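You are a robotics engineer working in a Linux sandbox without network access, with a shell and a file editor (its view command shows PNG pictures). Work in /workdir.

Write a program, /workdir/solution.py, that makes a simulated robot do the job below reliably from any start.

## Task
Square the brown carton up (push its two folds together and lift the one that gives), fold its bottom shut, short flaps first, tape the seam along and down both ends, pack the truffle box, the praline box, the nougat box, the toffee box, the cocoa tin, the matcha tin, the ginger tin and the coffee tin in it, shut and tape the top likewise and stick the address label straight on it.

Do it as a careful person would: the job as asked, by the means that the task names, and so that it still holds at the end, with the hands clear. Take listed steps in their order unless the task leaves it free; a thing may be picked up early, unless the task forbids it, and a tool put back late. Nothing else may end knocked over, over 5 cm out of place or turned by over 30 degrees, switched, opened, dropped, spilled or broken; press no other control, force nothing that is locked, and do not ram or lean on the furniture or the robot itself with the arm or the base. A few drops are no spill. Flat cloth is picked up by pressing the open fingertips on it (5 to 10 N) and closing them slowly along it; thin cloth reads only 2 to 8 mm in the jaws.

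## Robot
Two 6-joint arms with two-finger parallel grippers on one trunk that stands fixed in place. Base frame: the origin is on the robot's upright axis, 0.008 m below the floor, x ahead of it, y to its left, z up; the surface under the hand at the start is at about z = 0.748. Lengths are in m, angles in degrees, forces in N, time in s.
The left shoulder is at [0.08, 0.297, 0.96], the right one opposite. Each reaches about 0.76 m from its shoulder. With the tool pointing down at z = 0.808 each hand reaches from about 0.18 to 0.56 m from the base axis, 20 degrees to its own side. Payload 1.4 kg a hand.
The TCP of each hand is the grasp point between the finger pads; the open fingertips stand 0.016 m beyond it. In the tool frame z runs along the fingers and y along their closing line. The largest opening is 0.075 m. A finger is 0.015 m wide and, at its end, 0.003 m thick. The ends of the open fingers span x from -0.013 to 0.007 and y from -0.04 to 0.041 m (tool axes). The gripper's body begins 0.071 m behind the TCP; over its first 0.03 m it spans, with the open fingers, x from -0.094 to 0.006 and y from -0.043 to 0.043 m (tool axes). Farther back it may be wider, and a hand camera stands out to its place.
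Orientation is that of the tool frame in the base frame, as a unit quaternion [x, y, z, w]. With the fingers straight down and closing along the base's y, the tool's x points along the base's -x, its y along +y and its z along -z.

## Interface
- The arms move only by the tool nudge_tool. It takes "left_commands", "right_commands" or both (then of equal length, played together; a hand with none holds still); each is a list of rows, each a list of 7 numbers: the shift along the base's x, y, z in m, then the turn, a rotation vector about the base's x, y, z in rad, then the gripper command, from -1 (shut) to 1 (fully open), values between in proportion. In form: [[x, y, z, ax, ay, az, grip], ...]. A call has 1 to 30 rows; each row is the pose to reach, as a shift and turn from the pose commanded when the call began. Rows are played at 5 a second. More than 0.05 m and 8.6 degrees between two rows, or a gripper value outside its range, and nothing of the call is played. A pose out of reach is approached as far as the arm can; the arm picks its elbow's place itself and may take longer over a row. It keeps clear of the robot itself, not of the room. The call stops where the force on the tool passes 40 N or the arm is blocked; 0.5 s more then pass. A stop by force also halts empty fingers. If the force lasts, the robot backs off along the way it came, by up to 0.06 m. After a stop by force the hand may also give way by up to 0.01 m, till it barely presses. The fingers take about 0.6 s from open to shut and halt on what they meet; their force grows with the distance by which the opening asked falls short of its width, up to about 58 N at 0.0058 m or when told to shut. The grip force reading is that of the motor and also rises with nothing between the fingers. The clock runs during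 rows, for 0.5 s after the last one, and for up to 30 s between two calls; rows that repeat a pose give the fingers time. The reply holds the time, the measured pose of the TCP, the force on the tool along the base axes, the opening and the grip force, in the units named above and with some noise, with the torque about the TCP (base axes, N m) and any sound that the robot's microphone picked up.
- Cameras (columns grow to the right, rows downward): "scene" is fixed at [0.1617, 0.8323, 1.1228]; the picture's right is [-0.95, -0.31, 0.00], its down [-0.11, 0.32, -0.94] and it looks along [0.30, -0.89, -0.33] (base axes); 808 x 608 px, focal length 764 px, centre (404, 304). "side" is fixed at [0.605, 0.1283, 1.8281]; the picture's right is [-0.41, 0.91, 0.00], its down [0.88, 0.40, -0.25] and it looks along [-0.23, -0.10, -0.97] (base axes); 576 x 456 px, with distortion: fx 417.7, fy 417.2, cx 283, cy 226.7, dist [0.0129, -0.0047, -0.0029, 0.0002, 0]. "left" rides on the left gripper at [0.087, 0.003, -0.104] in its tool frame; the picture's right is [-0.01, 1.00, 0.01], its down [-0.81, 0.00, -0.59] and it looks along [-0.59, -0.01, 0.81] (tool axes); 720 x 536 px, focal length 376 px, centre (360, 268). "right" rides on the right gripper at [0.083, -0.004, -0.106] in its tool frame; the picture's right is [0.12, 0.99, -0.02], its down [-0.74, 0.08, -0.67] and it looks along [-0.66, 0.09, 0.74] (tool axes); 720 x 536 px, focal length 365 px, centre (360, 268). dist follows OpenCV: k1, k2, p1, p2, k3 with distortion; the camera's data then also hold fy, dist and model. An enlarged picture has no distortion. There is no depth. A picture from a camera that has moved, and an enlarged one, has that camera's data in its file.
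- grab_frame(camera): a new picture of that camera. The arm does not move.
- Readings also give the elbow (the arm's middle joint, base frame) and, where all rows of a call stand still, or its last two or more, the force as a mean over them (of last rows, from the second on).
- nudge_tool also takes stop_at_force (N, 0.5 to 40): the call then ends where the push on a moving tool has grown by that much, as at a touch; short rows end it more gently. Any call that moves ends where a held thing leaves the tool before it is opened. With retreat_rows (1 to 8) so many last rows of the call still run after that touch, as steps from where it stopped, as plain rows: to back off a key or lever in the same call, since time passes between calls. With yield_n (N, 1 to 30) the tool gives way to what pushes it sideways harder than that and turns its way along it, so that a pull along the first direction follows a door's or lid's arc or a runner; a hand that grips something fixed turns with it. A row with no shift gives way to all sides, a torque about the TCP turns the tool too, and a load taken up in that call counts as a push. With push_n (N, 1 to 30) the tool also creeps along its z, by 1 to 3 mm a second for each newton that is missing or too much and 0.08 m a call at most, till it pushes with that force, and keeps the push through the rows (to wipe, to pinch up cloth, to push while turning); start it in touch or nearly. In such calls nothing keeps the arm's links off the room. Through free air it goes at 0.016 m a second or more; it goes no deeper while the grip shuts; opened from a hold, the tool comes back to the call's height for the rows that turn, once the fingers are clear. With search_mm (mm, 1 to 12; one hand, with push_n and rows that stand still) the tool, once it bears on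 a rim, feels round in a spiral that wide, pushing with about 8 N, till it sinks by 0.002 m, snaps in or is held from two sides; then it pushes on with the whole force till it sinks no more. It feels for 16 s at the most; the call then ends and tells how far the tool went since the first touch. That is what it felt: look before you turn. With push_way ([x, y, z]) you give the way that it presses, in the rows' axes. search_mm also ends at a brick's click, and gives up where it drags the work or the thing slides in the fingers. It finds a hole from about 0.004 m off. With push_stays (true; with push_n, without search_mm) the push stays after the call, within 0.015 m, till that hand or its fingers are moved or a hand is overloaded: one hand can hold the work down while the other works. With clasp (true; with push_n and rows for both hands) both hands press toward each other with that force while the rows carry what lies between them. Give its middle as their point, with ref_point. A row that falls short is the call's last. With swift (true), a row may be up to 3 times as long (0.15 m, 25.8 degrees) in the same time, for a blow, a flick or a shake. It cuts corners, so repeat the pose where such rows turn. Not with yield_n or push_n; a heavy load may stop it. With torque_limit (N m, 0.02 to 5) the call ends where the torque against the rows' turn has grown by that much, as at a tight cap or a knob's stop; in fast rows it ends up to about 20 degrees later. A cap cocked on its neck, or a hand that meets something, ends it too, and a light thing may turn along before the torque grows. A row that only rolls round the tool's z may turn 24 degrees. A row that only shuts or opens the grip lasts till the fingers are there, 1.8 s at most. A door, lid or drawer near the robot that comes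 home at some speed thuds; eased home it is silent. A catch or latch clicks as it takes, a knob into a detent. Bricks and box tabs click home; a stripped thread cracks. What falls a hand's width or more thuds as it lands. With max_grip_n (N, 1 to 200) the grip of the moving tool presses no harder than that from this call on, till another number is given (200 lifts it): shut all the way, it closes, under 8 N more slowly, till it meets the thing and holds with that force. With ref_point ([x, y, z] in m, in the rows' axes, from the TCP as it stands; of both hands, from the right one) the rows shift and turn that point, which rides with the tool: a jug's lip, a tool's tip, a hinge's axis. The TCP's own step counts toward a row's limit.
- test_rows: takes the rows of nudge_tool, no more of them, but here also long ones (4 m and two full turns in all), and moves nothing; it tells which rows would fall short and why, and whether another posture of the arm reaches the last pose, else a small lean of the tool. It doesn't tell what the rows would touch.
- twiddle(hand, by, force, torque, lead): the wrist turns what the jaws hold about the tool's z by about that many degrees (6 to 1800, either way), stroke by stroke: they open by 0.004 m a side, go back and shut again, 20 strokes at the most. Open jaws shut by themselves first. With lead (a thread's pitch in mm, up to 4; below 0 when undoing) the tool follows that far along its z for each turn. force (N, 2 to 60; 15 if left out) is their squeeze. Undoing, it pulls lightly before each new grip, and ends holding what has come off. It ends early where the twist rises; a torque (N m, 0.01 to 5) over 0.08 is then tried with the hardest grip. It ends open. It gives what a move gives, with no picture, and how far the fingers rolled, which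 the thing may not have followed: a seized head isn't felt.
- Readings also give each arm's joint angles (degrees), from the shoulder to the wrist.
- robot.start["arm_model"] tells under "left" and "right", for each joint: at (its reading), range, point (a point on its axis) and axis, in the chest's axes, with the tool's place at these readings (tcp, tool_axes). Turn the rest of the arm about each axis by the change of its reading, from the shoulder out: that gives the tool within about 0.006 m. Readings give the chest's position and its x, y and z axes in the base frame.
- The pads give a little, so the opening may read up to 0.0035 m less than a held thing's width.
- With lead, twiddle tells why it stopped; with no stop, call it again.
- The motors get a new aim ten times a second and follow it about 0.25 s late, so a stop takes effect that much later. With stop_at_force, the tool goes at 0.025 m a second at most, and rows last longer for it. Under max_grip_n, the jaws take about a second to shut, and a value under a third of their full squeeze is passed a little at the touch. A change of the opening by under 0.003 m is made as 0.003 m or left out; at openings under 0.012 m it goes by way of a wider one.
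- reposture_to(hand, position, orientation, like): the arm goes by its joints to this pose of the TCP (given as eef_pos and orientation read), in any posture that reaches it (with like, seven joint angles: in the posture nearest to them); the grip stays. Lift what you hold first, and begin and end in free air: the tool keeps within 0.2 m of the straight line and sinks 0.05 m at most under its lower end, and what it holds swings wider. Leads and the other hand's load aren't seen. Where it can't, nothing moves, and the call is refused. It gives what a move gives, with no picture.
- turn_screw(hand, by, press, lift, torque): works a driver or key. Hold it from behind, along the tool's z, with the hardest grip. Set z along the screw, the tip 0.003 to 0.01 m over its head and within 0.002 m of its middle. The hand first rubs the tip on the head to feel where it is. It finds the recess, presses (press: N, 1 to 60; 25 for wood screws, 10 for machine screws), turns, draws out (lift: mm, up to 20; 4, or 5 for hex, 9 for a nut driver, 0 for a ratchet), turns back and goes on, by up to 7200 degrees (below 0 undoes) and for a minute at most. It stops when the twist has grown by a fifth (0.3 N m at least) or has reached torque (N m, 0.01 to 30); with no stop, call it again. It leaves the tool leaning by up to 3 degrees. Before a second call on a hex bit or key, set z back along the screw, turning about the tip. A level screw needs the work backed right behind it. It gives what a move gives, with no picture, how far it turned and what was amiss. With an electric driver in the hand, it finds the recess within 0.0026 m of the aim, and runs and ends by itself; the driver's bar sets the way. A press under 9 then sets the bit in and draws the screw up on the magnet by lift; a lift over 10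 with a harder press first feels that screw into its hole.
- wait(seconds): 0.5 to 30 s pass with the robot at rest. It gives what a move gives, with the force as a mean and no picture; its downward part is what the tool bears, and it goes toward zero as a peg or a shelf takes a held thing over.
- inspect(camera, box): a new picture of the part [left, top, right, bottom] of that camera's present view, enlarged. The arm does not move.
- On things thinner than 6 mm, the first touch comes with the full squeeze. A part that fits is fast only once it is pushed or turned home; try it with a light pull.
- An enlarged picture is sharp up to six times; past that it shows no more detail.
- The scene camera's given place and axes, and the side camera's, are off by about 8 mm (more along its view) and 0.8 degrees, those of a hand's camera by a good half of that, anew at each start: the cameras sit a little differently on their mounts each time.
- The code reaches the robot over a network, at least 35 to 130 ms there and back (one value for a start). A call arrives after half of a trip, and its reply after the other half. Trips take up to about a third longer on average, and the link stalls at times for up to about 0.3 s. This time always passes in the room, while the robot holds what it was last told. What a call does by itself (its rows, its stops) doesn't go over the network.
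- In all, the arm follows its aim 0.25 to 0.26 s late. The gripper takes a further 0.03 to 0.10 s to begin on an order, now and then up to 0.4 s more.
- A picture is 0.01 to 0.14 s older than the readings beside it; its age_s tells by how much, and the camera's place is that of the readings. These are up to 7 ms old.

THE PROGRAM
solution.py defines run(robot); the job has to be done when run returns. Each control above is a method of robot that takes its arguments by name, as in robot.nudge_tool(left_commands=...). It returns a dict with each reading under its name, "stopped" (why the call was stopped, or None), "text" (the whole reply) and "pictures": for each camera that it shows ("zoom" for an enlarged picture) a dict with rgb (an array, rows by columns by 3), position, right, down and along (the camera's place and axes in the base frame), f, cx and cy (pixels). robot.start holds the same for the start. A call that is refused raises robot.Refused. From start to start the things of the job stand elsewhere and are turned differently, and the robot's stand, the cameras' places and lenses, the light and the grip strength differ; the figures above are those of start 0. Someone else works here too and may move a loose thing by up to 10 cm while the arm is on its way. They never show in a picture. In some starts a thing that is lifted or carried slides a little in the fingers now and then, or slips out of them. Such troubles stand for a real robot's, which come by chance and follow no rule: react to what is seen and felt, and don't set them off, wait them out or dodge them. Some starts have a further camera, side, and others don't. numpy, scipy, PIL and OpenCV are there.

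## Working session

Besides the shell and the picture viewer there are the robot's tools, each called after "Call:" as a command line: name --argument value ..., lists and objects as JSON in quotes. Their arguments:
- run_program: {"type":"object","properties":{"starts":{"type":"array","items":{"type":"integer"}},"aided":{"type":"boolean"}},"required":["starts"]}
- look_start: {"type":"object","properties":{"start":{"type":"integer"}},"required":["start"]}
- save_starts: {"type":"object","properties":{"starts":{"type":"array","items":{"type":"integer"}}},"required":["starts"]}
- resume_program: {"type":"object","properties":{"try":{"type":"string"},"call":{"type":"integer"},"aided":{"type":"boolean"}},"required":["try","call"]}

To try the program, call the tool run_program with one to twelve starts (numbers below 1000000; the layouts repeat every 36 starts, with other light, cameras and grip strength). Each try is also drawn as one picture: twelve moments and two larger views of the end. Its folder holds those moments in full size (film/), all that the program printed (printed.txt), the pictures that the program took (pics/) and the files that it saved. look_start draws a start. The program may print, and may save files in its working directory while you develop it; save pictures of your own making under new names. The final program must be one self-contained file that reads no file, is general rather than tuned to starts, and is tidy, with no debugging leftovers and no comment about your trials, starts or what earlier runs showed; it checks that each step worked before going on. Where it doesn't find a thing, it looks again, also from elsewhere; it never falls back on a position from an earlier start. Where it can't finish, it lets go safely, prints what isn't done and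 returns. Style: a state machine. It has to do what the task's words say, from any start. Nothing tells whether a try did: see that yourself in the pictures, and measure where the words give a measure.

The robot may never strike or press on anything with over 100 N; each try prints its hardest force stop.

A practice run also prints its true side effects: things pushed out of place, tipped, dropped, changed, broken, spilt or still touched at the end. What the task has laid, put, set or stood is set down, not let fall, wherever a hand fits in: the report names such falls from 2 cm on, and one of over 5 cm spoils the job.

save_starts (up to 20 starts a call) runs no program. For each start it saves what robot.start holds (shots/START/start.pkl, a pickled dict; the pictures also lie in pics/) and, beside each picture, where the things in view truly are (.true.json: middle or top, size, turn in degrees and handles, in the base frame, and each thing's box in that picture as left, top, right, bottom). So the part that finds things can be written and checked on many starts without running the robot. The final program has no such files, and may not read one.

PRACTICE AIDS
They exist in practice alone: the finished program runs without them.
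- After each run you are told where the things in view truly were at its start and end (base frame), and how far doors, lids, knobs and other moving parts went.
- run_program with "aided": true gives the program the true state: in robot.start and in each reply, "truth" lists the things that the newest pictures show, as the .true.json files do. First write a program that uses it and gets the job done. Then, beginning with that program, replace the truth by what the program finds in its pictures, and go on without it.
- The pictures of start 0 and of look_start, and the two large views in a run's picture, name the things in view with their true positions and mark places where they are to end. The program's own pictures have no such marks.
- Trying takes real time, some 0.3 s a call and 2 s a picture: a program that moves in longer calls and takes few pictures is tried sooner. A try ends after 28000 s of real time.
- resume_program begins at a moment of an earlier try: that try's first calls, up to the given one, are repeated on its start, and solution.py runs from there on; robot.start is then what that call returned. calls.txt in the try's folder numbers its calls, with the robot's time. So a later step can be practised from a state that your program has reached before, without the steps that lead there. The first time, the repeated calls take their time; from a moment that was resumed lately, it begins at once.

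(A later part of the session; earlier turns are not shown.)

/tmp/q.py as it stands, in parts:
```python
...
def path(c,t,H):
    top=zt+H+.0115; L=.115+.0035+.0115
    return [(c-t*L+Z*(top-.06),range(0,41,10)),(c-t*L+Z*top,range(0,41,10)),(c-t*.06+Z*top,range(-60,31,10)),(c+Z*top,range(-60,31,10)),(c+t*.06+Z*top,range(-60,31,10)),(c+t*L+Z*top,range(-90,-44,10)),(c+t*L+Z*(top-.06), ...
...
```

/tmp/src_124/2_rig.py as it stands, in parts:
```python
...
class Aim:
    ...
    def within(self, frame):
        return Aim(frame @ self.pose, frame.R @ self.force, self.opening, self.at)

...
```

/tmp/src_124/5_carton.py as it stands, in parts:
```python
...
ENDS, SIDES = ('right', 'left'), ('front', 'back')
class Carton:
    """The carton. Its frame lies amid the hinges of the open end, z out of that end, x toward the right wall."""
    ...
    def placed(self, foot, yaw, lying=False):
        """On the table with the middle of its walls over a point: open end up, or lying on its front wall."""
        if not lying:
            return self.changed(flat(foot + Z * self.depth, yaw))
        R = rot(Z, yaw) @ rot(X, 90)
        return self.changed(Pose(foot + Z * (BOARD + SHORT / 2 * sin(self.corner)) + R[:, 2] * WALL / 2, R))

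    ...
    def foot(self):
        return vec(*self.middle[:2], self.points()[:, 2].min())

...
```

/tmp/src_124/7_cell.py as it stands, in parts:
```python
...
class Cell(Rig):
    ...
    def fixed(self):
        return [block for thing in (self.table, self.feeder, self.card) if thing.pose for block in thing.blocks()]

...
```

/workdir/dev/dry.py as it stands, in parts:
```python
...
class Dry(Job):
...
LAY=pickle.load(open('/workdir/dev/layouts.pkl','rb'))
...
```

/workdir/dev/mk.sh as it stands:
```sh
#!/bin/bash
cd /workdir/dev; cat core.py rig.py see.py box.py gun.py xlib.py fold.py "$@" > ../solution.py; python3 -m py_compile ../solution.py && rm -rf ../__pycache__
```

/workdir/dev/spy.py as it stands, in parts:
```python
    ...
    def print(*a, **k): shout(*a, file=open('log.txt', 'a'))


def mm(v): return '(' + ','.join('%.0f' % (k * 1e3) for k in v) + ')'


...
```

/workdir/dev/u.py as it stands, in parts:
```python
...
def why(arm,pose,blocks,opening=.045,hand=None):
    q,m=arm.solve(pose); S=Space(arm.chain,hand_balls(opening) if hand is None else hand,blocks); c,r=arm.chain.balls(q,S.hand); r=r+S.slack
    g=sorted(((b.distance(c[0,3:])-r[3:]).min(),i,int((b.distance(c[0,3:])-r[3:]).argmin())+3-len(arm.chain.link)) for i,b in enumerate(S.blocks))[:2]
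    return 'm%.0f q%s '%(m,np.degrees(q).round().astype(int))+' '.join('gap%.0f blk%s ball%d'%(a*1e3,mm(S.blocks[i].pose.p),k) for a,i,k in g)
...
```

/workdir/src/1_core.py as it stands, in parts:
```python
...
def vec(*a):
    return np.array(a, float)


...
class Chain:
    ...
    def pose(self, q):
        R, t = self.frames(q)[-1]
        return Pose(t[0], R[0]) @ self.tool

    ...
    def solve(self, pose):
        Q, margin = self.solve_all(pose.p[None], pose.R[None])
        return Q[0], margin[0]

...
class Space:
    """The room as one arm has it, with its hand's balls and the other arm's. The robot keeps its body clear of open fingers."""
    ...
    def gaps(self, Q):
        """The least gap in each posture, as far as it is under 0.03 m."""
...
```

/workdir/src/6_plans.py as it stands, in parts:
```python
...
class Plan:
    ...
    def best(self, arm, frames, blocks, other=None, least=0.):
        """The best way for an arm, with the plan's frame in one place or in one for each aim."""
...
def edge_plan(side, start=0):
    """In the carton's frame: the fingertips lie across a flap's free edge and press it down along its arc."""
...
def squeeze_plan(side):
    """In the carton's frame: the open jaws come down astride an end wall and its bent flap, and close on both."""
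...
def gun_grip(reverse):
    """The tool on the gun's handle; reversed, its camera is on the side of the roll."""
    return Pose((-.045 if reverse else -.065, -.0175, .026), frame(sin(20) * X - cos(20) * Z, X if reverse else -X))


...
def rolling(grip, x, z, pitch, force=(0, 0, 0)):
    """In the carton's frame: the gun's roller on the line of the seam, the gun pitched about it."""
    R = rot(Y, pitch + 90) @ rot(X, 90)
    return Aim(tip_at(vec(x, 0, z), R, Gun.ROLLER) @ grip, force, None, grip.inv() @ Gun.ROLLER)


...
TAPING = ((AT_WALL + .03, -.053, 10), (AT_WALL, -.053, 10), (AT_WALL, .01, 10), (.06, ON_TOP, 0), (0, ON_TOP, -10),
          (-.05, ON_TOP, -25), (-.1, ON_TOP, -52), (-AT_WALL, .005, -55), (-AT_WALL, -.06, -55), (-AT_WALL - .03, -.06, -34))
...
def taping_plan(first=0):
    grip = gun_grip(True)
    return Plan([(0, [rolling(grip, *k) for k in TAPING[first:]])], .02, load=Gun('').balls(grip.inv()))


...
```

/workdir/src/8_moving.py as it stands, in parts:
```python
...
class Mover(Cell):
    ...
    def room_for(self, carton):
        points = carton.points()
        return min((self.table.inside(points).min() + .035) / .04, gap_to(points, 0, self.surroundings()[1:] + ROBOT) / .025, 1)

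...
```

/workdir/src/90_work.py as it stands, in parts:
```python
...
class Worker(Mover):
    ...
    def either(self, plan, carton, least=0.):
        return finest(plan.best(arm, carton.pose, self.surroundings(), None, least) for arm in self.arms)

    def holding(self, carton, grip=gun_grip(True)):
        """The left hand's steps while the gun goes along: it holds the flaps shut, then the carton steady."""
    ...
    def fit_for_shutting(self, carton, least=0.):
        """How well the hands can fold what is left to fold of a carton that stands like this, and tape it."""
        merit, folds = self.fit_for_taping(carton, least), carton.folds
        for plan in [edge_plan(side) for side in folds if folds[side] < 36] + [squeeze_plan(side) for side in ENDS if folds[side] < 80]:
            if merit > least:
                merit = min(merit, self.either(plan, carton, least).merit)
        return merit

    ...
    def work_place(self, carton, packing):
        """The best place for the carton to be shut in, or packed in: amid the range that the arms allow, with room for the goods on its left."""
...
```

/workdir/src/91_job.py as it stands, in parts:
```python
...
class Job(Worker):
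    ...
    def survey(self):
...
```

View /tmp/g.png

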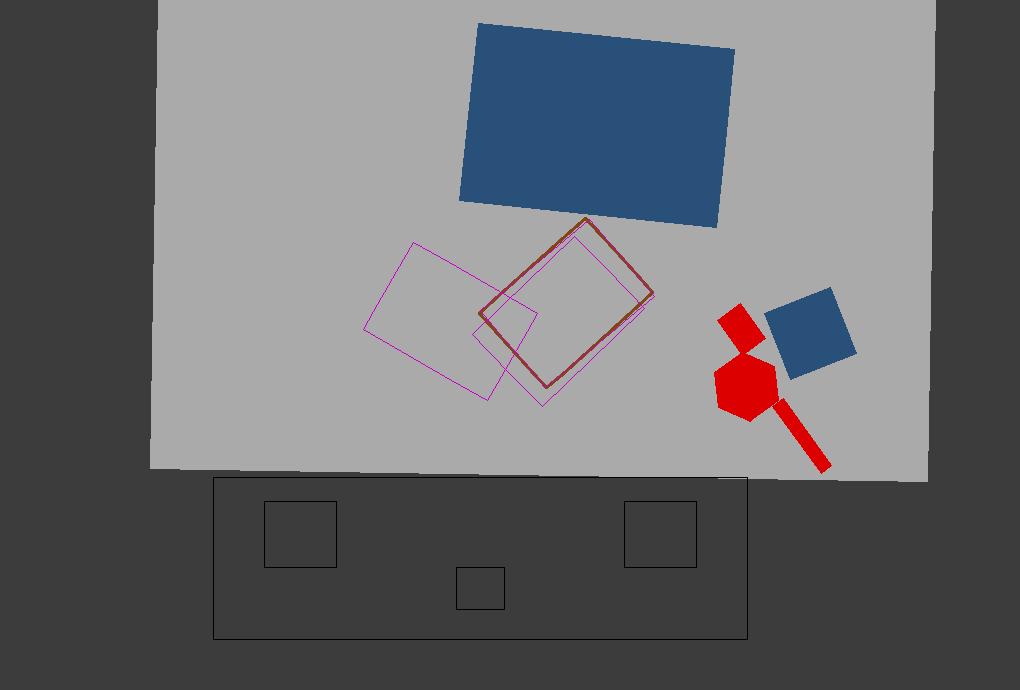

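```bash
cd /workdir && cat > /tmp/rb.py <<'E'
import sys; sys.path.insert(0,'/workdir/dev')
from dry import *
for n in map(int,sys.argv[1:]):
    j=Dry(n,LAY[n]); j.survey(); s='%d card%s'%(n,mm(j.card.pose.p[:2]))
    for closed,packing in ((False,False),(True,False)):
        p=j.work_place(Carton(closed=closed),packing)
        f=[j.fit_for_shutting(p.placed(p.foot+(dx,dy,0),p.pose.yaw+a)) for dx,dy,a in product((-.006,.006),(-.006,.006),(-2.5,2.5))]
        s+=' | %s%.0f %.2f min %.2f bad %d'%(mm(p.foot[:2]),p.pose.yaw,j.fit_for_shutting(p),min(f),sum(k<=0 for k in f))
    print(s,flush=True)
E
(timeout 560 python3 /tmp/rb.py $(seq 0 2 35) > /tmp/r1.txt 2>&1 & timeout 560 python3 /tmp/rb.py $(seq 1 2 35) > /tmp/r2.txt 2>&1; wait); sort -n /tmp/r1.txt /tmp/r2.txt; sed -n '/    # taping/,/    # turning/p' src/90_work.py | head -120
```

```text
0 card(596,-181) | (430,-130)-46 0.56 min -1.00 bad 2 | (430,-175)-53 0.50 min -1.00 bad 5
1 card(785,-52) | (445,-145)-46 0.62 min 0.01 bad 0 | (475,-130)-44 0.61 min 0.47 bad 0
2 card(799,33) | (445,-145)-46 0.62 min 0.07 bad 0 | (475,-115)-44 0.62 min 0.32 bad 0
3 card(726,39) | (415,-130)-46 0.62 min 0.17 bad 0 | (475,-130)-44 0.61 min 0.47 bad 0
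4 card(693,-57) | (415,-130)-46 0.62 min 0.02 bad 0 | (475,-130)-44 0.61 min 0.44 bad 0
5 card(761,15) | (430,-130)-46 0.60 min -1.00 bad 1 | (460,-100)-44 0.62 min 0.19 bad 0
6 card(741,-92) | (430,-130)-46 0.62 min -1.00 bad 1 | (460,-130)-44 0.62 min 0.49 bad 0
7 card(712,-153) | (430,-130)-46 0.62 min -1.00 bad 1 | (475,-130)-44 0.61 min 0.47 bad 0
8 card(721,110) | (430,-130)-46 0.62 min -1.00 bad 1 | (475,-130)-44 0.61 min 0.46 bad 0
9 card(667,-118) | (415,-130)-46 0.62 min -1.00 bad 1 | (475,-130)-44 0.61 min 0.41 bad 0
10 card(773,16) | (430,-130)-43 0.62 min 0.46 bad 0 | (475,-115)-44 0.62 min 0.21 bad 0
11 card(781,4) | (445,-145)-46 0.54 min 0.02 bad 0 | (475,-130)-44 0.61 min 0.47 bad 0
12 card(680,-64) | (430,-130)-46 0.61 min -1.00 bad 1 | (475,-115)-44 0.62 min 0.25 bad 0
13 card(764,-107) | (475,-130)-43 0.56 min 0.08 bad 0 | (475,-130)-44 0.61 min 0.47 bad 0
14 card(692,-146) | (430,-130)-46 0.62 min 0.00 bad 0 | (475,-130)-44 0.61 min 0.46 bad 0
15 card(815,-122) | (475,-115)-43 0.57 min -1.00 bad 2 | (475,-130)-44 0.61 min 0.40 bad 0
16 card(734,105) | (430,-130)-46 0.62 min 0.07 bad 0 | (475,-130)-44 0.61 min 0.47 bad 0
17 card(745,156) | (430,-130)-46 0.54 min -1.00 bad 2 | (460,-130)-44 0.62 min 0.30 bad 0
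18 card(721,-40) | (430,-130)-46 0.61 min -1.00 bad 1 | (460,-115)-44 0.62 min 0.49 bad 0
19 card(687,57) | (430,-130)-46 0.60 min -1.00 bad 1 | (460,-115)-44 0.62 min 0.47 bad 0
20 card(774,104) | (415,-130)-46 0.61 min 0.05 bad 0 | (460,-130)-44 0.62 min 0.49 bad 0
21 card(748,77) | (430,-130)-46 0.62 min 0.00 bad 0 | (475,-130)-44 0.61 min 0.47 bad 0
22 card(714,-43) | (430,-130)-46 0.55 min -1.00 bad 2 | (475,-130)-44 0.61 min 0.44 bad 0
23 card(486,-413) | (430,-130)-46 0.55 min -1.00 bad 2 | (505,-85)-41 0.62 min -1.00 bad 2
24 card(750,-15) | (430,-130)-46 0.62 min 0.03 bad 0 | (475,-130)-44 0.61 min 0.47 bad 0
25 card(788,46) | (430,-130)-46 0.52 min -1.00 bad 2 | (475,-115)-44 0.62 min 0.20 bad 0
26 card(671,4) | (430,-130)-46 0.56 min -1.00 bad 2 | (460,-115)-44 0.62 min 0.44 bad 0
27 card(730,34) | (400,-115)-46 0.59 min -1.00 bad 4 | (475,-115)-44 0.62 min 0.25 bad 0
28 card(719,13) | (415,-130)-46 0.62 min -1.00 bad 1 | (460,-130)-44 0.62 min 0.49 bad 0
29 card(836,102) | (475,-115)-43 0.58 min -1.00 bad 2 | (475,-130)-44 0.61 min 0.47 bad 0
30 card(683,-102) | (430,-130)-46 0.62 min -1.00 bad 1 | (475,-130)-44 0.61 min 0.34 bad 0
31 card(633,-160) | (415,-130)-46 0.62 min -1.00 bad 1 | (460,-130)-44 0.62 min 0.49 bad 0
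32 card(654,-57) | (415,-130)-46 0.62 min -1.00 bad 1 | (475,-115)-44 0.62 min -1.00 bad 2
33 card(668,12) | (430,-115)-43 0.62 min 0.17 bad 0 | (475,-130)-44 0.61 min 0.43 bad 0
34 card(712,110) | (430,-130)-46 0.62 min -1.00 bad 1 | (475,-130)-44 0.61 min 0.47 bad 0
35 card(774,-15) | (430,-130)-46 0.58 min -1.00 bad 1 | (475,-115)-44 0.62 min 0.23 bad 0
    # taping

    def press_roller(self, x, z, pitch, force):
        """Roll the gun to a point of the seam, pressing. The left hand pushes back against it."""
        left, right = self.arms
        aim = rolling(right.grip, x, z, pitch, force).within(self.carton.pose)
        backing, inward = left.aim.exerting(Z * left.aim.force[2] - aim.force * (.5, .5, 0)), unit(aim.force)
        right.urge(inward * (right.shift @ inward) * -.6)
        for _ in range(3):
            stopped, lag = self.go({right: aim, left: backing}, speed=.04, hold=1), right.lag()
            astray = lag - inward * (lag @ inward)
            check(not stopped and abs(lag @ inward) < .025 and norm(astray) < .035, 'the roller left its course')
            right.urge(astray * .5)
            if norm(astray) < .012:
                return
        raise Trouble('the roller is stuck')

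    def float_roller(self, pitch, *points):
        """Lead the roller through points close to the carton."""
        arm = self.right
        aims = [rolling(arm.grip, x, z, pitch).within(self.carton.pose) for x, z in points]
        stopped = self.go({arm: aims, self.left: self.left.aim.exerting(Z * self.left.aim.force[2])}, speed=.04, hold=1)
        check(not stopped, f'the gun was stopped: {stopped}')
        for _ in range(4):
            if norm(arm.lag()) < .003:
                return
            arm.urge(arm.lag())
            self.play({arm: [arm.aim] * 2})
        check(norm(arm.lag()) < .008, 'the roller does not get round the edge')

    def shut_flaps(self, step):
        """The left hand comes down astride the gap between the long flaps and holds them shut."""
        carton, arm = self.carton, self.left
        gap = carton.pose.R[:, 1] * FLAP / 2 * (sin(carton.folds['front']) - sin(carton.folds['back']))
        aims = [aim + gap * share for aim, share in zip(step.aims, (1, 1, .5, 0, 0, 0))]
        self.approach(Step(1, arm, aims, step.hand), opening=Arm.FULL)
        self.confirm_carton()
        self.go({arm: aims[1:]}, speed=.04, hold=2)
        check(arm.lag()[2] > -.012, 'the long flaps do not shut')
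        self.carton, self.likely = carton.changed(**SHUT), [carton]
        shut = self.confirm_carton(within=.02)
        check(min(shut.folds[side] for side in SIDES) > 75, 'a long flap is not held down')
        self.carton = shut.changed(**SHUT)

    def check_gun(self, within):
        """See that the gun lies in the jaws as it did before it was lifted. A nose that has sagged a little is allowed for."""
        arm = self.right
        check(arm.width > Gun.WIDTHS[0], 'the tape gun slipped from the jaws')
        slip = arm.grip.R @ (self.see_roller() - self.roller)
        if -.016 < slip[2] < -.005:
            arm.grip = Pose(arm.grip.p, rot(Y, math.degrees(slip[2] / (Gun.ROLLER - arm.grip.p)[0])) @ arm.grip.R)
            slip[2] = 0
        reach = min(arm.reach(rolling(arm.grip, *point).within(self.carton.pose).pose) for point in TAPING)
        check(norm(slip) < within and reach > 0, 'the tape gun slid in the jaws')

    def roll_tape(self, within):
        """With the gun in the right hand: hold the long flaps shut and tape up one end, along the seam and down the other."""
        carton, (left, right), wide, high = self.carton, self.arms, AT_WALL + .005, ON_TOP + .004
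        hold, steady = self.holding(carton, right.grip)
        check(min(hold.merit, steady.merit) > 0, 'the left hand cannot hold the flaps down')
        self.move(right, rolling(right.grip, *TAPING[0]).within(carton.pose).pose)
        self.check_gun(within)
        right.busy, self.heard = True, []
        self.shut_flaps(hold)
        self.float_roller(10, (wide, -TAB))
        for z in (-TAB, -.042, -.025, -.008):
            self.press_roller(AT_WALL, z, 10, -X * 5.5)
        check('rip' in self.heard, 'the tape does not run')
        self.float_roller(6, (wide, -.008), (wide, .01), (.122, high), (.104, high))
        for point in ((.104, ON_TOP, 6), TAPING[3]):
            self.press_roller(*point, -Z * 6)
        self.back_off({left: Z * .03})
        self.dab(steady.aims[0].within(self.carton.pose @ carton.pose.inv()), 18)
        for point in (*TAPING[4:6], (-.08, ON_TOP, -42), TAPING[6]):
            self.press_roller(*point, -Z * 6)
        self.go({left: left.aim.exerting(-Z * 9)})
        self.float_roller(-55, (-.1, high), (-.122, high), (-wide, .012))
        self.float_roller(-55, (-wide, -.01))
        self.go({left: left.aim.exerting(-Z * 18)})
        for z in (-.01, -.026, -.042, -TAB):
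            self.press_roller(-AT_WALL, z, -55, X * 6)
        self.cut_tape()
        self.back_off({left: Z * .03})
        self.move(left, raised(left, 45))
        self.back_off({right: Z * .08})
        right.busy = False

    def cut_tape(self):
        """Tip the gun onto its blade till the tape has parted, and draw it away."""
        (left, right), self.heard = self.arms, []
        for pitch, force in ((-47, 5), (-41, 6), (-40, 8), (-39, 10), (-38, 11)):
            if 'snap' not in self.heard:
                self.press_roller(-AT_WALL, -TAB, pitch, X * force)
        right.relax()
        self.go({right: rolling(right.grip, -AT_WALL - .03, -TAB, -40).within(self.carton.pose),
                 left: left.aim.exerting(Z * left.aim.force[2])}, speed=.04, hold=1)

    def bare_spots(self):
        """At how many places of its course the tape is seen to be missing. The right hand looks round the far end for that."""
        carton, arm, end = self.carton, self.right, self.carton.hinge('right')[0]
        self.aim_camera(arm, end.p, lambda q: .06 * norm(q - arm.q) - unit(end.inv() @ arm.chain.pose(q) @ self.mounts[arm].p)[0])
        views, bare = [view for view in self.views if view.arm] + [self.look(arm)], 0
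        for point, normal, least in [(vec(x, 0, BOARD), Z, .17) for x in np.linspace(-.09, .09, 5)] + [
                (vec(side * (LONG / 2 + BOARD), 0, z), X * side, least) for side, least in ((1, .09), (-1, .2)) for z in (-.018, -.036)]:
            points, contrasts = carton.pose @ (point + np.outer((-.048, -.043, -.038, -.01, 0, .01, .038, .043, .048), Y)), []
            for view in views:
                pixels = view.project(points)
                if unit(view.pose.p - points[4]) @ carton.pose.R @ normal > .35 and view.shows(points, pixels).all():
                    before, middle, behind = np.log(view.colours(pixels).reshape(3, 3, 3).mean(1) + .035)
                    contrasts.append(min(norm(middle - card) for card in (before, behind, (before + behind) / 2)))
            bare += max(contrasts, default=1) < least
        return bare

    def dab(self, aim, force):
        """The left fingertips come down on a point and press."""
        self.travel({self.left: aim.pose + Z * .015}, self.blocks(), 0, .012)
        self.settle(self.left)
        self.go({self.left: [aim.exerting(-Z * 2), aim.exerting(-Z * force)]}, speed=.04, hold=2)

    # turning the carton over
```

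```bash
cd /workdir && cat > /tmp/rb2.py <<'E'
import sys; sys.path.insert(0,'/workdir/dev')
from dry import *
for a in sys.argv[1:]:
    n,closed=map(int,a.split(','))
    j=Dry(n,LAY[n]); j.survey(); c=Carton(closed=bool(closed)); print('layout',n,'closed',closed)
    ys=np.arange(.04,-.21,-.03); print('     '+' '.join('%11.2f'%y for y in ys))
    for x in np.arange(.52,.33,-.03):
        row=[]
        for y in ys:
            ok=[yaw for yaw in range(-62,-5,2) if taping_plan().best(j.right,c.placed(vec(x,y,j.table.z),yaw).pose,j.fixed()).merit>.1 and j.fit_for_shutting(c.placed(vec(x,y,j.table.z),yaw),.1)>.1]
            row.append('%3d..%3d %2.0f'%(ok[0],ok[-1],100*j.fit_for_shutting(c.placed(vec(x,y,j.table.z),ok[len(ok)//2]))) if ok else ' '*11)
        print('%.2f '%x+' '.join(row),flush=True)
E
(timeout 560 python3 /tmp/rb2.py 6,0 0,0 27,0 > /tmp/r1.txt 2>&1 & timeout 560 python3 /tmp/rb2.py 0,1 23,1 32,1 > /tmp/r2.txt 2>&1; wait); cat /tmp/r1.txt /tmp/r2.txt
```

```text
layout 6 closed 0
            0.04        0.01       -0.02       -0.05       -0.08       -0.11       -0.14       -0.17       -0.20
0.52                                                                                                            
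0.49                                     -38..-38 14 -40..-40 32 -42..-40 18 -46..-42 40 -46..-44 25 -48..-46 11
0.46                         -34..-32 23 -38..-32 40 -42..-34 58 -44..-34 48 -48..-36 49 -50..-38 41 -50..-42 32
0.43             -32..-26 40 -34..-26 45 -38..-26 59 -42..-28 53 -46..-30 54 -48..-32 46 -52..-34 36 -54..-36 26
0.40                                                 -42..-42 20 -46..-24 15 -50..-26 47 -52..-28 15 -56..-32 31
0.37                                                                                                            
0.34                                                                                                            
layout 0 closed 0
            0.04        0.01       -0.02       -0.05       -0.08       -0.11       -0.14       -0.17       -0.20
0.52                                                                                                            
0.49                                                                                                            
0.46                         -34..-34 17 -34..-34 11                                                            
0.43             -32..-28 40 -34..-28 40 -38..-28 49 -42..-30 60 -46..-30 53 -48..-32 45 -50..-36 36 -52..-42 34
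0.40                                                 -42..-42 20 -46..-42 47 -50..-28 47 -52..-30 47 -54..-34 28
0.37                                                                                     -54..-30 27 -56..-30 31
0.34                                                                                                            
layout 27 closed 0
            0.04        0.01       -0.02       -0.05       -0.08       -0.11       -0.14       -0.17       -0.20
0.52                                                                                                            
0.49                                                 -40..-40 19 -42..-42 40 -44..-44 40 -46..-46 40 -48..-48 19
0.46                         -34..-34 14 -38..-34 40 -42..-34 42 -44..-36 56 -46..-38 49 -48..-40 41 -50..-42 27
0.43             -32..-28 40 -34..-28 40 -38..-28 57 -42..-28 52 -46..-30 54 -48..-32 45 -50..-36 36 -52..-38 26
0.40                                                 -42..-42 20 -46..-42 46 -50..-26 46 -52..-30 46 -56..-34 29
0.37                                                                                                            
0.34                                                                                                            
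layout 0 closed 1
            0.04        0.01       -0.02       -0.05       -0.08       -0.11       -0.14       -0.17       -0.20
0.52                                                                                                            
0.49                                                                                                            
0.46                                                                                                            
0.43                                                                         -52..-50 20 -54..-50 39 -56..-50 39
0.40                                                                                                            
0.37                                                                                                            
0.34                                                                                                            
layout 23 closed 1
            0.04        0.01       -0.02       -0.05       -0.08       -0.11       -0.14       -0.17       -0.20
0.52                                     -40..-38 38 -42..-38 40 -40..-40 40                                    
0.49             -32..-32 17 -36..-32 40 -40..-32 52 -42..-32 50 -36..-34 27                                    
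0.46                                     -40..-38 30 -44..-38 62                                                
0.43                                                                                                            
0.40                                                                                                            
0.37                                                                                                            
0.34                                                                                                            
layout 32 closed 1
            0.04        0.01       -0.02       -0.05       -0.08       -0.11       -0.14       -0.17       -0.20
0.52                                                                                                            
0.49                                                             -46..-46 19 -48..-42 30 -50..-38 20 -50..-42 12
0.46                                     -40..-38 33 -44..-38 62 -48..-38 64 -50..-38 58 -52..-38 41 -52..-38 31
0.43                                                                         -52..-50 21 -54..-50 41 -56..-50 41
0.40                                                                                                            
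0.37                                                                                                            
0.34                                                                                                            
```

```bash
cd /workdir && dev/q <<'E'
from dry import *
j=Dry(0,LAY[0]); j.survey(); c0=Carton(closed=True)
for x,y,yaw in ((.43,-.14,-45),(.43,-.17,-48),(.40,-.14,-45),(.40,-.17,-52),(.415,-.17,-52),(.445,-.17,-48),(.43,-.05,-36),(.43,.02,-30),(.46,.04,-28),(.46,.08,-22),(.43,-.23,-56),(.43,-.23,-50),(.40,-.23,-58)):
    c=c0.placed(vec(x,y,j.table.z),yaw)
    print(x,y,yaw,'room %.2f'%j.room_for(c),'tape %.2f'%taping_plan().best(j.right,c.pose,j.fixed()).merit,'hold',['%.2f'%s.merit for s in j.holding(c)],'edge',['%.2f'%j.either(edge_plan(s),c).merit for s in c.folds],'sq',['%.2f'%j.either(squeeze_plan(s),c).merit for s in ENDS])
    for i,k in enumerate(TAPING):
        p=rolling(gun_grip(True),*k).within(c.pose).pose
        q,m=j.right.solve(p); g=Space(j.right.chain,taping_plan().hand,j.fixed()).gaps(q[None])[0]
        if m<5 or g<.002: print('     ',i,'g%.0f'%(g*1e3),why(j.right,p,j.fixed(),hand=taping_plan().hand))
E
```

```text
0.43 -0.14 -45 room 0.84 tape -1.00 hold ['0.90', '0.75'] edge ['0.67', '0.97', '0.97', '0.90'] sq ['0.91', '0.92']
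      0 g-0 m31 q[-14  31  88   9  33 -22] gap-0 blk(740,-197,837) ball40 gap32 blk(569,-104,647) ball47
      8 g-9 m32 q[ 84  16 143 -49 144 -40] gap-9 blk(20,0,620) ball66 gap25 blk(569,-104,647) ball47
0.43 -0.17 -48 room 0.74 tape 0.02 hold ['0.90', '0.62'] edge ['0.61', '0.97', '0.97', '0.88'] sq ['0.91', '0.92']
      8 g-4 m30 q[ 83  14 145 -49 146 -40] gap-4 blk(20,0,620) ball34 gap25 blk(569,-104,647) ball47
0.4 -0.14 -45 room 1.00 tape -1.00 hold ['0.90', '0.76'] edge ['0.73', '0.97', '0.97', '0.90'] sq ['0.92', '0.92']
      8 g-22 m28 q[ 90  15 142 -44 150 -37] gap-22 blk(20,0,620) ball34 gap5 blk(-30,0,1200) ball33
0.4 -0.17 -52 room 1.00 tape -1.00 hold ['0.92', '0.62'] edge ['0.82', '0.97', '0.97', '0.90'] sq ['0.92', '0.92']
      8 g-22 m25 q[ 86  16 139 -40 153 -34] gap-22 blk(20,0,620) ball34 gap24 blk(-30,0,1200) ball-7
0.415 -0.17 -52 room 1.00 tape -1.00 hold ['0.90', '0.62'] edge ['0.82', '0.97', '0.97', '0.89'] sq ['0.92', '0.92']
      8 g-13 m28 q[ 84  17 139 -43 150 -36] gap-13 blk(20,0,620) ball34 gap25 blk(569,-104,647) ball47
0.445 -0.17 -48 room 0.18 tape -1.00 hold ['0.90', '0.62'] edge ['0.60', '0.97', '0.97', '0.88'] sq ['0.91', '0.92']
      0 g-9 m31 q[-18  33  84  11  33 -23] gap-9 blk(740,-197,837) ball40 gap32 blk(569,-104,647) ball47
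0.43 -0.05 -36 room 1.00 tape -1.00 hold ['0.90', '0.75'] edge ['0.75', '0.97', '0.94', '0.94'] sq ['0.82', '0.92']
      0 g-11 m35 q[  0  37  79   8  37 -18] gap-11 blk(740,-197,837) ball40 gap32 blk(569,-104,647) ball47
      8 g-22 m39 q[ 88  21 135 -49 139 -43] gap-22 blk(20,0,620) ball66 gap13 blk(-30,0,1200) ball-6
0.43 0.02 -30 room 1.00 tape -1.00 hold ['0.90', '0.59'] edge ['0.79', '0.97', '0.94', '0.97'] sq ['0.67', '0.92']
      0 g-15 m38 q[  9  45  67  10  40 -15] gap-15 blk(740,-197,837) ball40 gap32 blk(569,-104,647) ball47
      8 g-22 m41 q[ 89  27 127 -47 135 -45] gap-22 blk(20,0,620) ball66 gap3 blk(-30,0,1200) ball-5
0.46 0.04 -28 room 1.00 tape -1.00 hold ['0.90', '0.32'] edge ['0.68', '0.90', '0.94', '0.94'] sq ['0.40', '0.92']
      0 g-42 m15 q[ 11  59  41  22  40 -15] gap-42 blk(740,-197,837) ball40 gap32 blk(569,-104,647) ball47
      1 g-18 m38 q[ 13  50  58  13  41 -13] gap-18 blk(740,-197,837) ball40 gap32 blk(569,-104,647) ball47
      8 g-20 m40 q[ 85  28 125 -48 129 -47] gap-20 blk(20,0,620) ball66 gap15 blk(60,300,940) ball64
0.46 0.08 -22 room 1.00 tape -1.00 hold ['0.90', '0.47'] edge ['-1.00', '0.90', '0.94', '0.97'] sq ['0.04', '0.92']
      0 g-33 m-21 q[ 16  73  14  35  39 -16] gap-33 blk(740,-197,837) ball40 gap26 blk(569,-104,647) ball47
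      1 g-21 m3 q[ 18  67  26  29  40 -14] gap-21 blk(740,-197,837) ball40 gap32 blk(569,-104,647) ball47
      2 g21 m-19 q[ 18  66  14  41  40 -14] gap21 blk(740,-197,837) ball40 gap85 blk(60,-300,940) ball-9
      8 g-22 m39 q[ 86  28 124 -49 123 -49] gap-22 blk(20,0,620) ball66 gap10 blk(60,300,940) ball64
0.43 -0.23 -56 room 0.64 tape 0.85 hold ['0.86', '0.39'] edge ['0.57', '0.97', '0.97', '0.83'] sq ['0.91', '0.92']
0.43 -0.23 -50 room 0.52 tape 0.20 hold ['0.86', '0.73'] edge ['0.32', '0.97', '0.97', '0.88'] sq ['0.91', '0.92']
      8 g-2 m19 q[ 80   6 156 -52 145 -40] gap-2 blk(20,0,620) ball34 gap25 blk(569,-104,647) ball47
0.4 -0.23 -58 room 1.00 tape -1.00 hold ['0.90', '0.53'] edge ['0.67', '1.00', '1.00', '0.88'] sq ['0.92', '0.92']
      8 g-17 m24 q[ 82  12 145 -40 154 -32] gap-17 blk(20,0,620) ball34 gap25 blk(569,-104,647) ball47
```

```bash
cd /workdir; ls; wc -l src/*; cat src/mk.sh
```

```text
__pycache__
dev
pics
runs
shots
solution.py
src
start0
   315 src/1_core.py
   289 src/2_rig.py
   310 src/3_see.py
   190 src/4_things.py
    89 src/5_carton.py
   377 src/6_plans.py
   267 src/7_cell.py
   412 src/8_moving.py
   516 src/90_work.py
   308 src/91_job.py
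     6 src/mk.sh
  3079 total
#!/bin/sh
# mk.sh            -> clean final program
# mk.sh 'python'   -> with the development layer and these extra lines
cd /workdir; cat src/[0-9]*.py > solution.py
if [ $# -gt 0 ]; then cat dev/spy.py >> solution.py; printf '%s\n' "$@" >> solution.py; fi
python3 -m py_compile solution.py
```

```bash
cd /workdir; cat src/91_job.py
```

```text
# ---------------------------------------------------------------- the job

class Job(Worker):
    """The state machine. Each state does one step, or finds it done, and names the next state."""
    STEPS = ('squaring the carton', 'folding its bottom', 'taping its bottom', 'packing the goods', 'folding its top',
             'taping its top', 'sticking the label on')
    WAY_OUT = {'give_up': 'clear_hands', 'return_gun': 'clear_hands', 'clear_hands': None}

    def __init__(self, robot):
        super().__init__(robot)
        self.state, self.done, self.visits, self.failures = 'survey', 0, Counter(), Counter()
        self.resume, self.given_up, self.creased, self.jams, self.near_enough = None, False, {}, 0, {}

    @property
    def stage(self):
        """What visits and failures are counted by."""
        return self.state, self.done, sum(good.packed for good in self.goods)

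    def care(self, usual):
        """1 for the usual number of visits to a state, and less as it has to make do."""
        return np.interp(self.visits[self.stage], (usual, usual + 6), (1, .1))

    def observe(self):
        carton, self.likely = self.see_carton(*self.likely), []
        return carton

    @property
    def place(self):
        """Where the carton is to stand for the step at hand."""
        return self.places[np.clip(self.done - 2, 0, 2)]

    def set_right(self, fitness, care):
        """Bring the carton back to its place if it has strayed too far: by a long flap while one stands. Tells whether it had."""
        carton, place = self.carton, self.place
        if fitness(carton) > .35 * care * fitness(place):
            return False
        if min(carton.folds[side] for side in SIDES) < 20:
            self.carry_toward(place, care)
        else:
            self.slide(carton.placed(place.foot, place.pose.yaw))
        self.observe()
        return True

    def survey(self):
        views = self.calibrate()
        self.find(self.card, [view for view in views if not view.glares], self.table.inside(CELLS) > .3)
        for view in views:
            view.hide_behind(self.screens())
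        for thing in [thing for thing in (self.feeder, self.gun, *self.goods) if not self.find(thing, views)]:
            arm = self.left if isinstance(thing, Good) else self.right
            self.search(thing, arm, self.carton.foot + self.table.pose.R @ (.05, arm.side * .33, 0))
        return 'prepare'

    def prepare(self):
        """While the carton lies flat, put the gun and the goods out of the way of the work."""
        self.places = [self.work_place(Carton(closed=closed), packing) for closed, packing in ((False, False), (True, True), (True, False))]
        zone = self.course()
        self.reserved = np.vstack([zone, zone_of(*self.places, wider=.06)])
        if self.make_room(zone, needed=False):
            return 'prepare'
        if not self.gun_turned:
            self.turn_gun(zone)
        return 'square'

    def square(self):
        carton = self.observe()
        if not carton.lying or carton.corner > 45:
            return 'stand'
        place = self.squaring_place(self.care(2))
        if place is carton:
            self.open_up(1.25 + .15 * min(self.failures[self.stage], 2))
        else:
            self.slide(place)
        return 'square'

    def stand(self):
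        """Bring the carton upright and square to where it can be shut."""
        carton, care = self.carton, self.care(4)
        if carton.lying and carton.corner < 45:
            return 'square'
        square = not carton.lying and abs(carton.corner - 90) < 10 - 4 * care
        if square and self.fit_for_shutting(carton) > .5 * care * self.fit_for_shutting(self.place):
            self.done, self.creased, self.jams = max(self.done, 1), {}, 0
            return 'fold'
        if carton.lying or carton.closed or not self.true_up(self.place):
            self.carry_toward(self.place, care)
        self.observe()
        return 'stand'

    def proud_flap(self):
        """The short flap that may be in the long ones' way: one that could not be squeezed home, after jams each in turn."""
        ends = sorted(ENDS, key=lambda side: -self.creased.get(side, 0))
        doubtful = self.jams or self.creased.get(ends[0], 0) > PROUD
        return ends[self.jams // 2 % 2] if doubtful and self.failures[self.stage] < 3 else None

    def fold(self):
        carton = self.carton
        if carton.lying:
            return 'stand'
        if self.set_right(self.fit_for_shutting, self.care(9)):
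            return 'fold'
        standing = [side for side, fold in carton.folds.items() if fold < (45 if side in ENDS else 36)]
        fresh = [side for side in ENDS if side not in self.creased and max(carton.folds[long] for long in SIDES) < 10]
        if standing and standing[0] in ENDS:
            self.bend(standing[0])
        elif fresh:
            self.creased[fresh[0]] = self.crease(fresh[0], .012 if carton.closed or self.jams else .017)
        elif not standing:
            self.done = 5 if carton.closed else 2
            return 'tape'
        else:
            return self.fold_long(*standing)
        self.observe()
        return 'fold'

    def fold_long(self, side, second=None):
        """If a long flap of the empty carton jams, the short ones are first squeezed once more."""
        self.bend(side, second and self.proud_flap())
        if self.observe().folds[side] < 36:
            self.creased, self.jams = self.creased if self.carton.closed or self.jams else {}, self.jams + 1
        return 'fold'

    def tape(self):
        if self.set_right(self.fit_for_taping, self.care(1)):
            return 'tape'
        self.make_room(zone_of(taping_plan().best(self.right, self.carton.pose, self.fixed())))
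        if self.gun_step(self.gun.pose, True).merit <= 0:
            self.turn_gun()
        self.take_gun(True)
        self.roll_tape(.01 + .002 * self.failures[self.stage])
        self.lay_gun(self.gun.pose)
        return 'check_tape'

    def check_tape(self):
        carton = self.observe()
        if min(carton.folds[side] for side in SIDES) < 78:
            return 'fold'
        if self.bare_spots():
            print('The tape is missing in places.')
            if self.visits[self.stage] < 3 + self.failures[('tape', *self.stage[1:])]:
                return 'tape'
        self.done = 6 if carton.closed else 3
        return 'label' if carton.closed else 'gather'

    def gather(self):
        """Fetch the far goods while the carton is not in the arm's way."""
        zone = zone_of(self.place, wider=.02)
        good = next((good for good in self.by_distance(self.goods) if self.remoteness(good.pose.p) > max(
            self.near_enough.get(good, .52), self.remoteness_aside(good, zone) + .04)), None)
        if not good or self.visits[self.stage] > 18 or self.failures[self.stage] > 3:
            self.review_goods()
            return 'turn_over'
        before = good.pose.p
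        self.shift_good(good, zone)
        self.near_enough[good] = .61 if norm(good.pose.p - before) > .008 else np.inf
        return 'gather'

    def turn_over(self):
        if self.observe().closed:
            return 'set_up'
        self.tip_over(self.place)
        return 'turn_over'

    def set_up(self):
        """Bring the carton, open end up, to where it can be packed."""
        care = self.care(3)
        if not self.carton.lying and self.fit_for_packing(self.carton) > .65 * care * self.fit_for_packing(self.place):
            return 'pack'
        self.carry_toward(self.place, care)
        self.observe()
        return 'set_up'

    def pack(self):
        waiting = [good for good in self.goods if not good.packed]
        if not waiting:
            self.observe()
            self.done = 4
            return 'stand'
        place = PLACES[-len(waiting)]
        goods = self.by_distance(good for good in waiting if isinstance(good, place[0]))
        merits = {tilt: self.packing(self.carton, place, tilt).merit for tilt in tilts(place)}
        if max(merits.values()) <= 0:
            return 'set_up'
        for beside in PLACES[:-len(waiting)] if self.blocked[place] else ():
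            if beside[:2] == (Box, place[1]):
                aims = self.enter(beside, max(merits, key=merits.get), 0)
                self.thread(aims[:4])
                self.shove(aims)
        choices = [(merit, (good, tilt)) for tilt, merit in merits.items() if merit > .6 * max(merits.values())
                   for good in goods if not good.lying]
        choice = pick_best(choices, lambda choice, least: self.picking(self.left, *choice, OFF_MIDDLE, least=max(least, .3)).merit)
        if choice:
            self.stow(choice[0], place, choice[1])
        else:
            self.shift_good(goods[0])
        return 'pack'

    def label(self):
        merit, *how = self.labelling(self.observe())
        if merit < (.72 if self.visits[self.stage] < 3 else .1) and not self.right.held:
            goal = self.sliding_goal(self.carton, lambda goal, least: self.labelling(goal, least / .6)[0] * .6, 2)
            if self.labelling(goal)[0] > merit * 1.2:
                self.slide(goal)
                return 'label'
        check(how, 'the hands cannot bring the label to the carton')
        self.stick_label(*how)
        carton, label = self.observe(), Label('label')
        check(label.refine(self.views, carton.pose @ how[3]), 'the label is not on the carton')
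        if abs(wrap(label.pose.yaw - carton.pose.yaw, 180)) > 8:
            print('The label is stuck on askew.')
        self.done = 7
        return 'return_gun'

    @property
    def gun_is_back(self):
        home = self.gun_home
        return not home or not self.right.held and norm(self.gun.pose.p - home.p) < .04 and angle(self.gun.pose.R, home.R) < 23

    def return_gun(self):
        if self.gun_is_back:
            return 'clear_hands'
        (pose, merit), now, way = self.home_for_gun(self.carton), self.gun.pose, (self.gun_home.p - self.gun.pose.p) * .92
        if not self.right.held and angle(now.R, self.gun_home.R) < 20 and self.towing(now, way).merit > .2:
            self.tow_gun(way)
        elif not self.right.held and self.gun_step(now, False).merit <= 0:
            self.turn_gun()
        elif merit > .3:
            if not self.right.held:
                self.take_gun(False)
            self.lay_gun(pose)
            self.confirm(self.gun, self.right)
        else:
            self.slide(self.sliding_goal(self.observe(), lambda goal, _: self.home_for_gun(goal)[1] * 1.5))
            self.observe()
        return 'return_gun'

    def clear_hands(self):
        self.travel({arm: raised(arm, arm.side * 30) for arm in self.arms if not arm.held}, self.blocks(), Arm.FULL)
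        return None

    def draw_back(self):
        """After a trouble: take all force off, let go of what is not carried, and raise the hands."""
        for arm in self.arms:
            arm.relax()
            arm.aim, arm.busy = Aim(arm.pose), False
        self.go({arm: arm.aim.exerting(opening=None if arm.held else min(arm.width + .02, Arm.FULL)) for arm in self.arms}, hold=5)
        for arm in self.arms:
            if arm.held and arm.width < arm.held.WIDTHS[0]:
                arm.held.upset = True
                self.release(arm, arm.width + .02)
            start, other = arm.aim.pose, self.other(arm).balls()
            least = min(gap_between(arm.balls(), other)[0] - .005, -.005)
            way = list(takewhile(lambda pose: arm.reach(pose) > 0 and gap_between(arm.balls(arm.solve(pose)[0]), other)[0] > least, (
                start.back(.02 * (not arm.held)) + Z * z for z in np.linspace(0, max(TABLE_ABOUT + .22 - start.p[2], .05), 9))))
            if way:
                self.go({arm: way}, speed=.07)
        return 'take_stock' if self.table and not self.given_up else self.resume

    def unload(self):
        for arm in self.arms:
            if isinstance(arm.held, Good):
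                self.set_good_aside(arm)

    def take_stock(self):
        self.unload()
        self.observe()
        if self.right.held is self.gun:
            self.lay_gun(self.gun.pose)
        elif self.gun.upset and self.gun.pose and not self.right.held:
            self.search(self.gun, self.right, self.gun.pose.p)
            self.gun.upset = False
        self.review_goods()
        return self.resume

    def give_up(self):
        """Put down whatever the hands hold."""
        self.unload()
        if self.right.held is self.gun:
            self.lay_gun(self.gun.pose)
        return 'return_gun' if self.table else None

    def step(self):
        """Do one state. One that fails is taken up again; one that keeps failing leads to the way out."""
        state, stage = self.state, self.stage
        self.visits[stage] += 1
        try:
            check(self.visits[stage] < 30, 'there is no headway')
            self.state = getattr(self, state)()
        except Exception as trouble:
            print(f'{state}: {trouble}')
            self.failures[stage] += 1
            if state not in ('draw_back', 'take_stock'):
                self.resume = 'check_tape' if state == 'tape' else state
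            if self.failures[stage] > 5:
                self.resume, self.given_up = self.resume and self.WAY_OUT.get(self.resume, 'give_up'), True
            self.state = self.resume if state == 'draw_back' else 'draw_back'

    def run(self):
        while self.state:
            self.step()
        left = self.STEPS[self.done:] + ('putting the tape gun back',) * (not self.gun_is_back)
        print('Not done: ' + ', '.join(left) + '.' if left else 'The carton is packed, taped and labelled.')


def run(robot):
    Job(robot).run()
```

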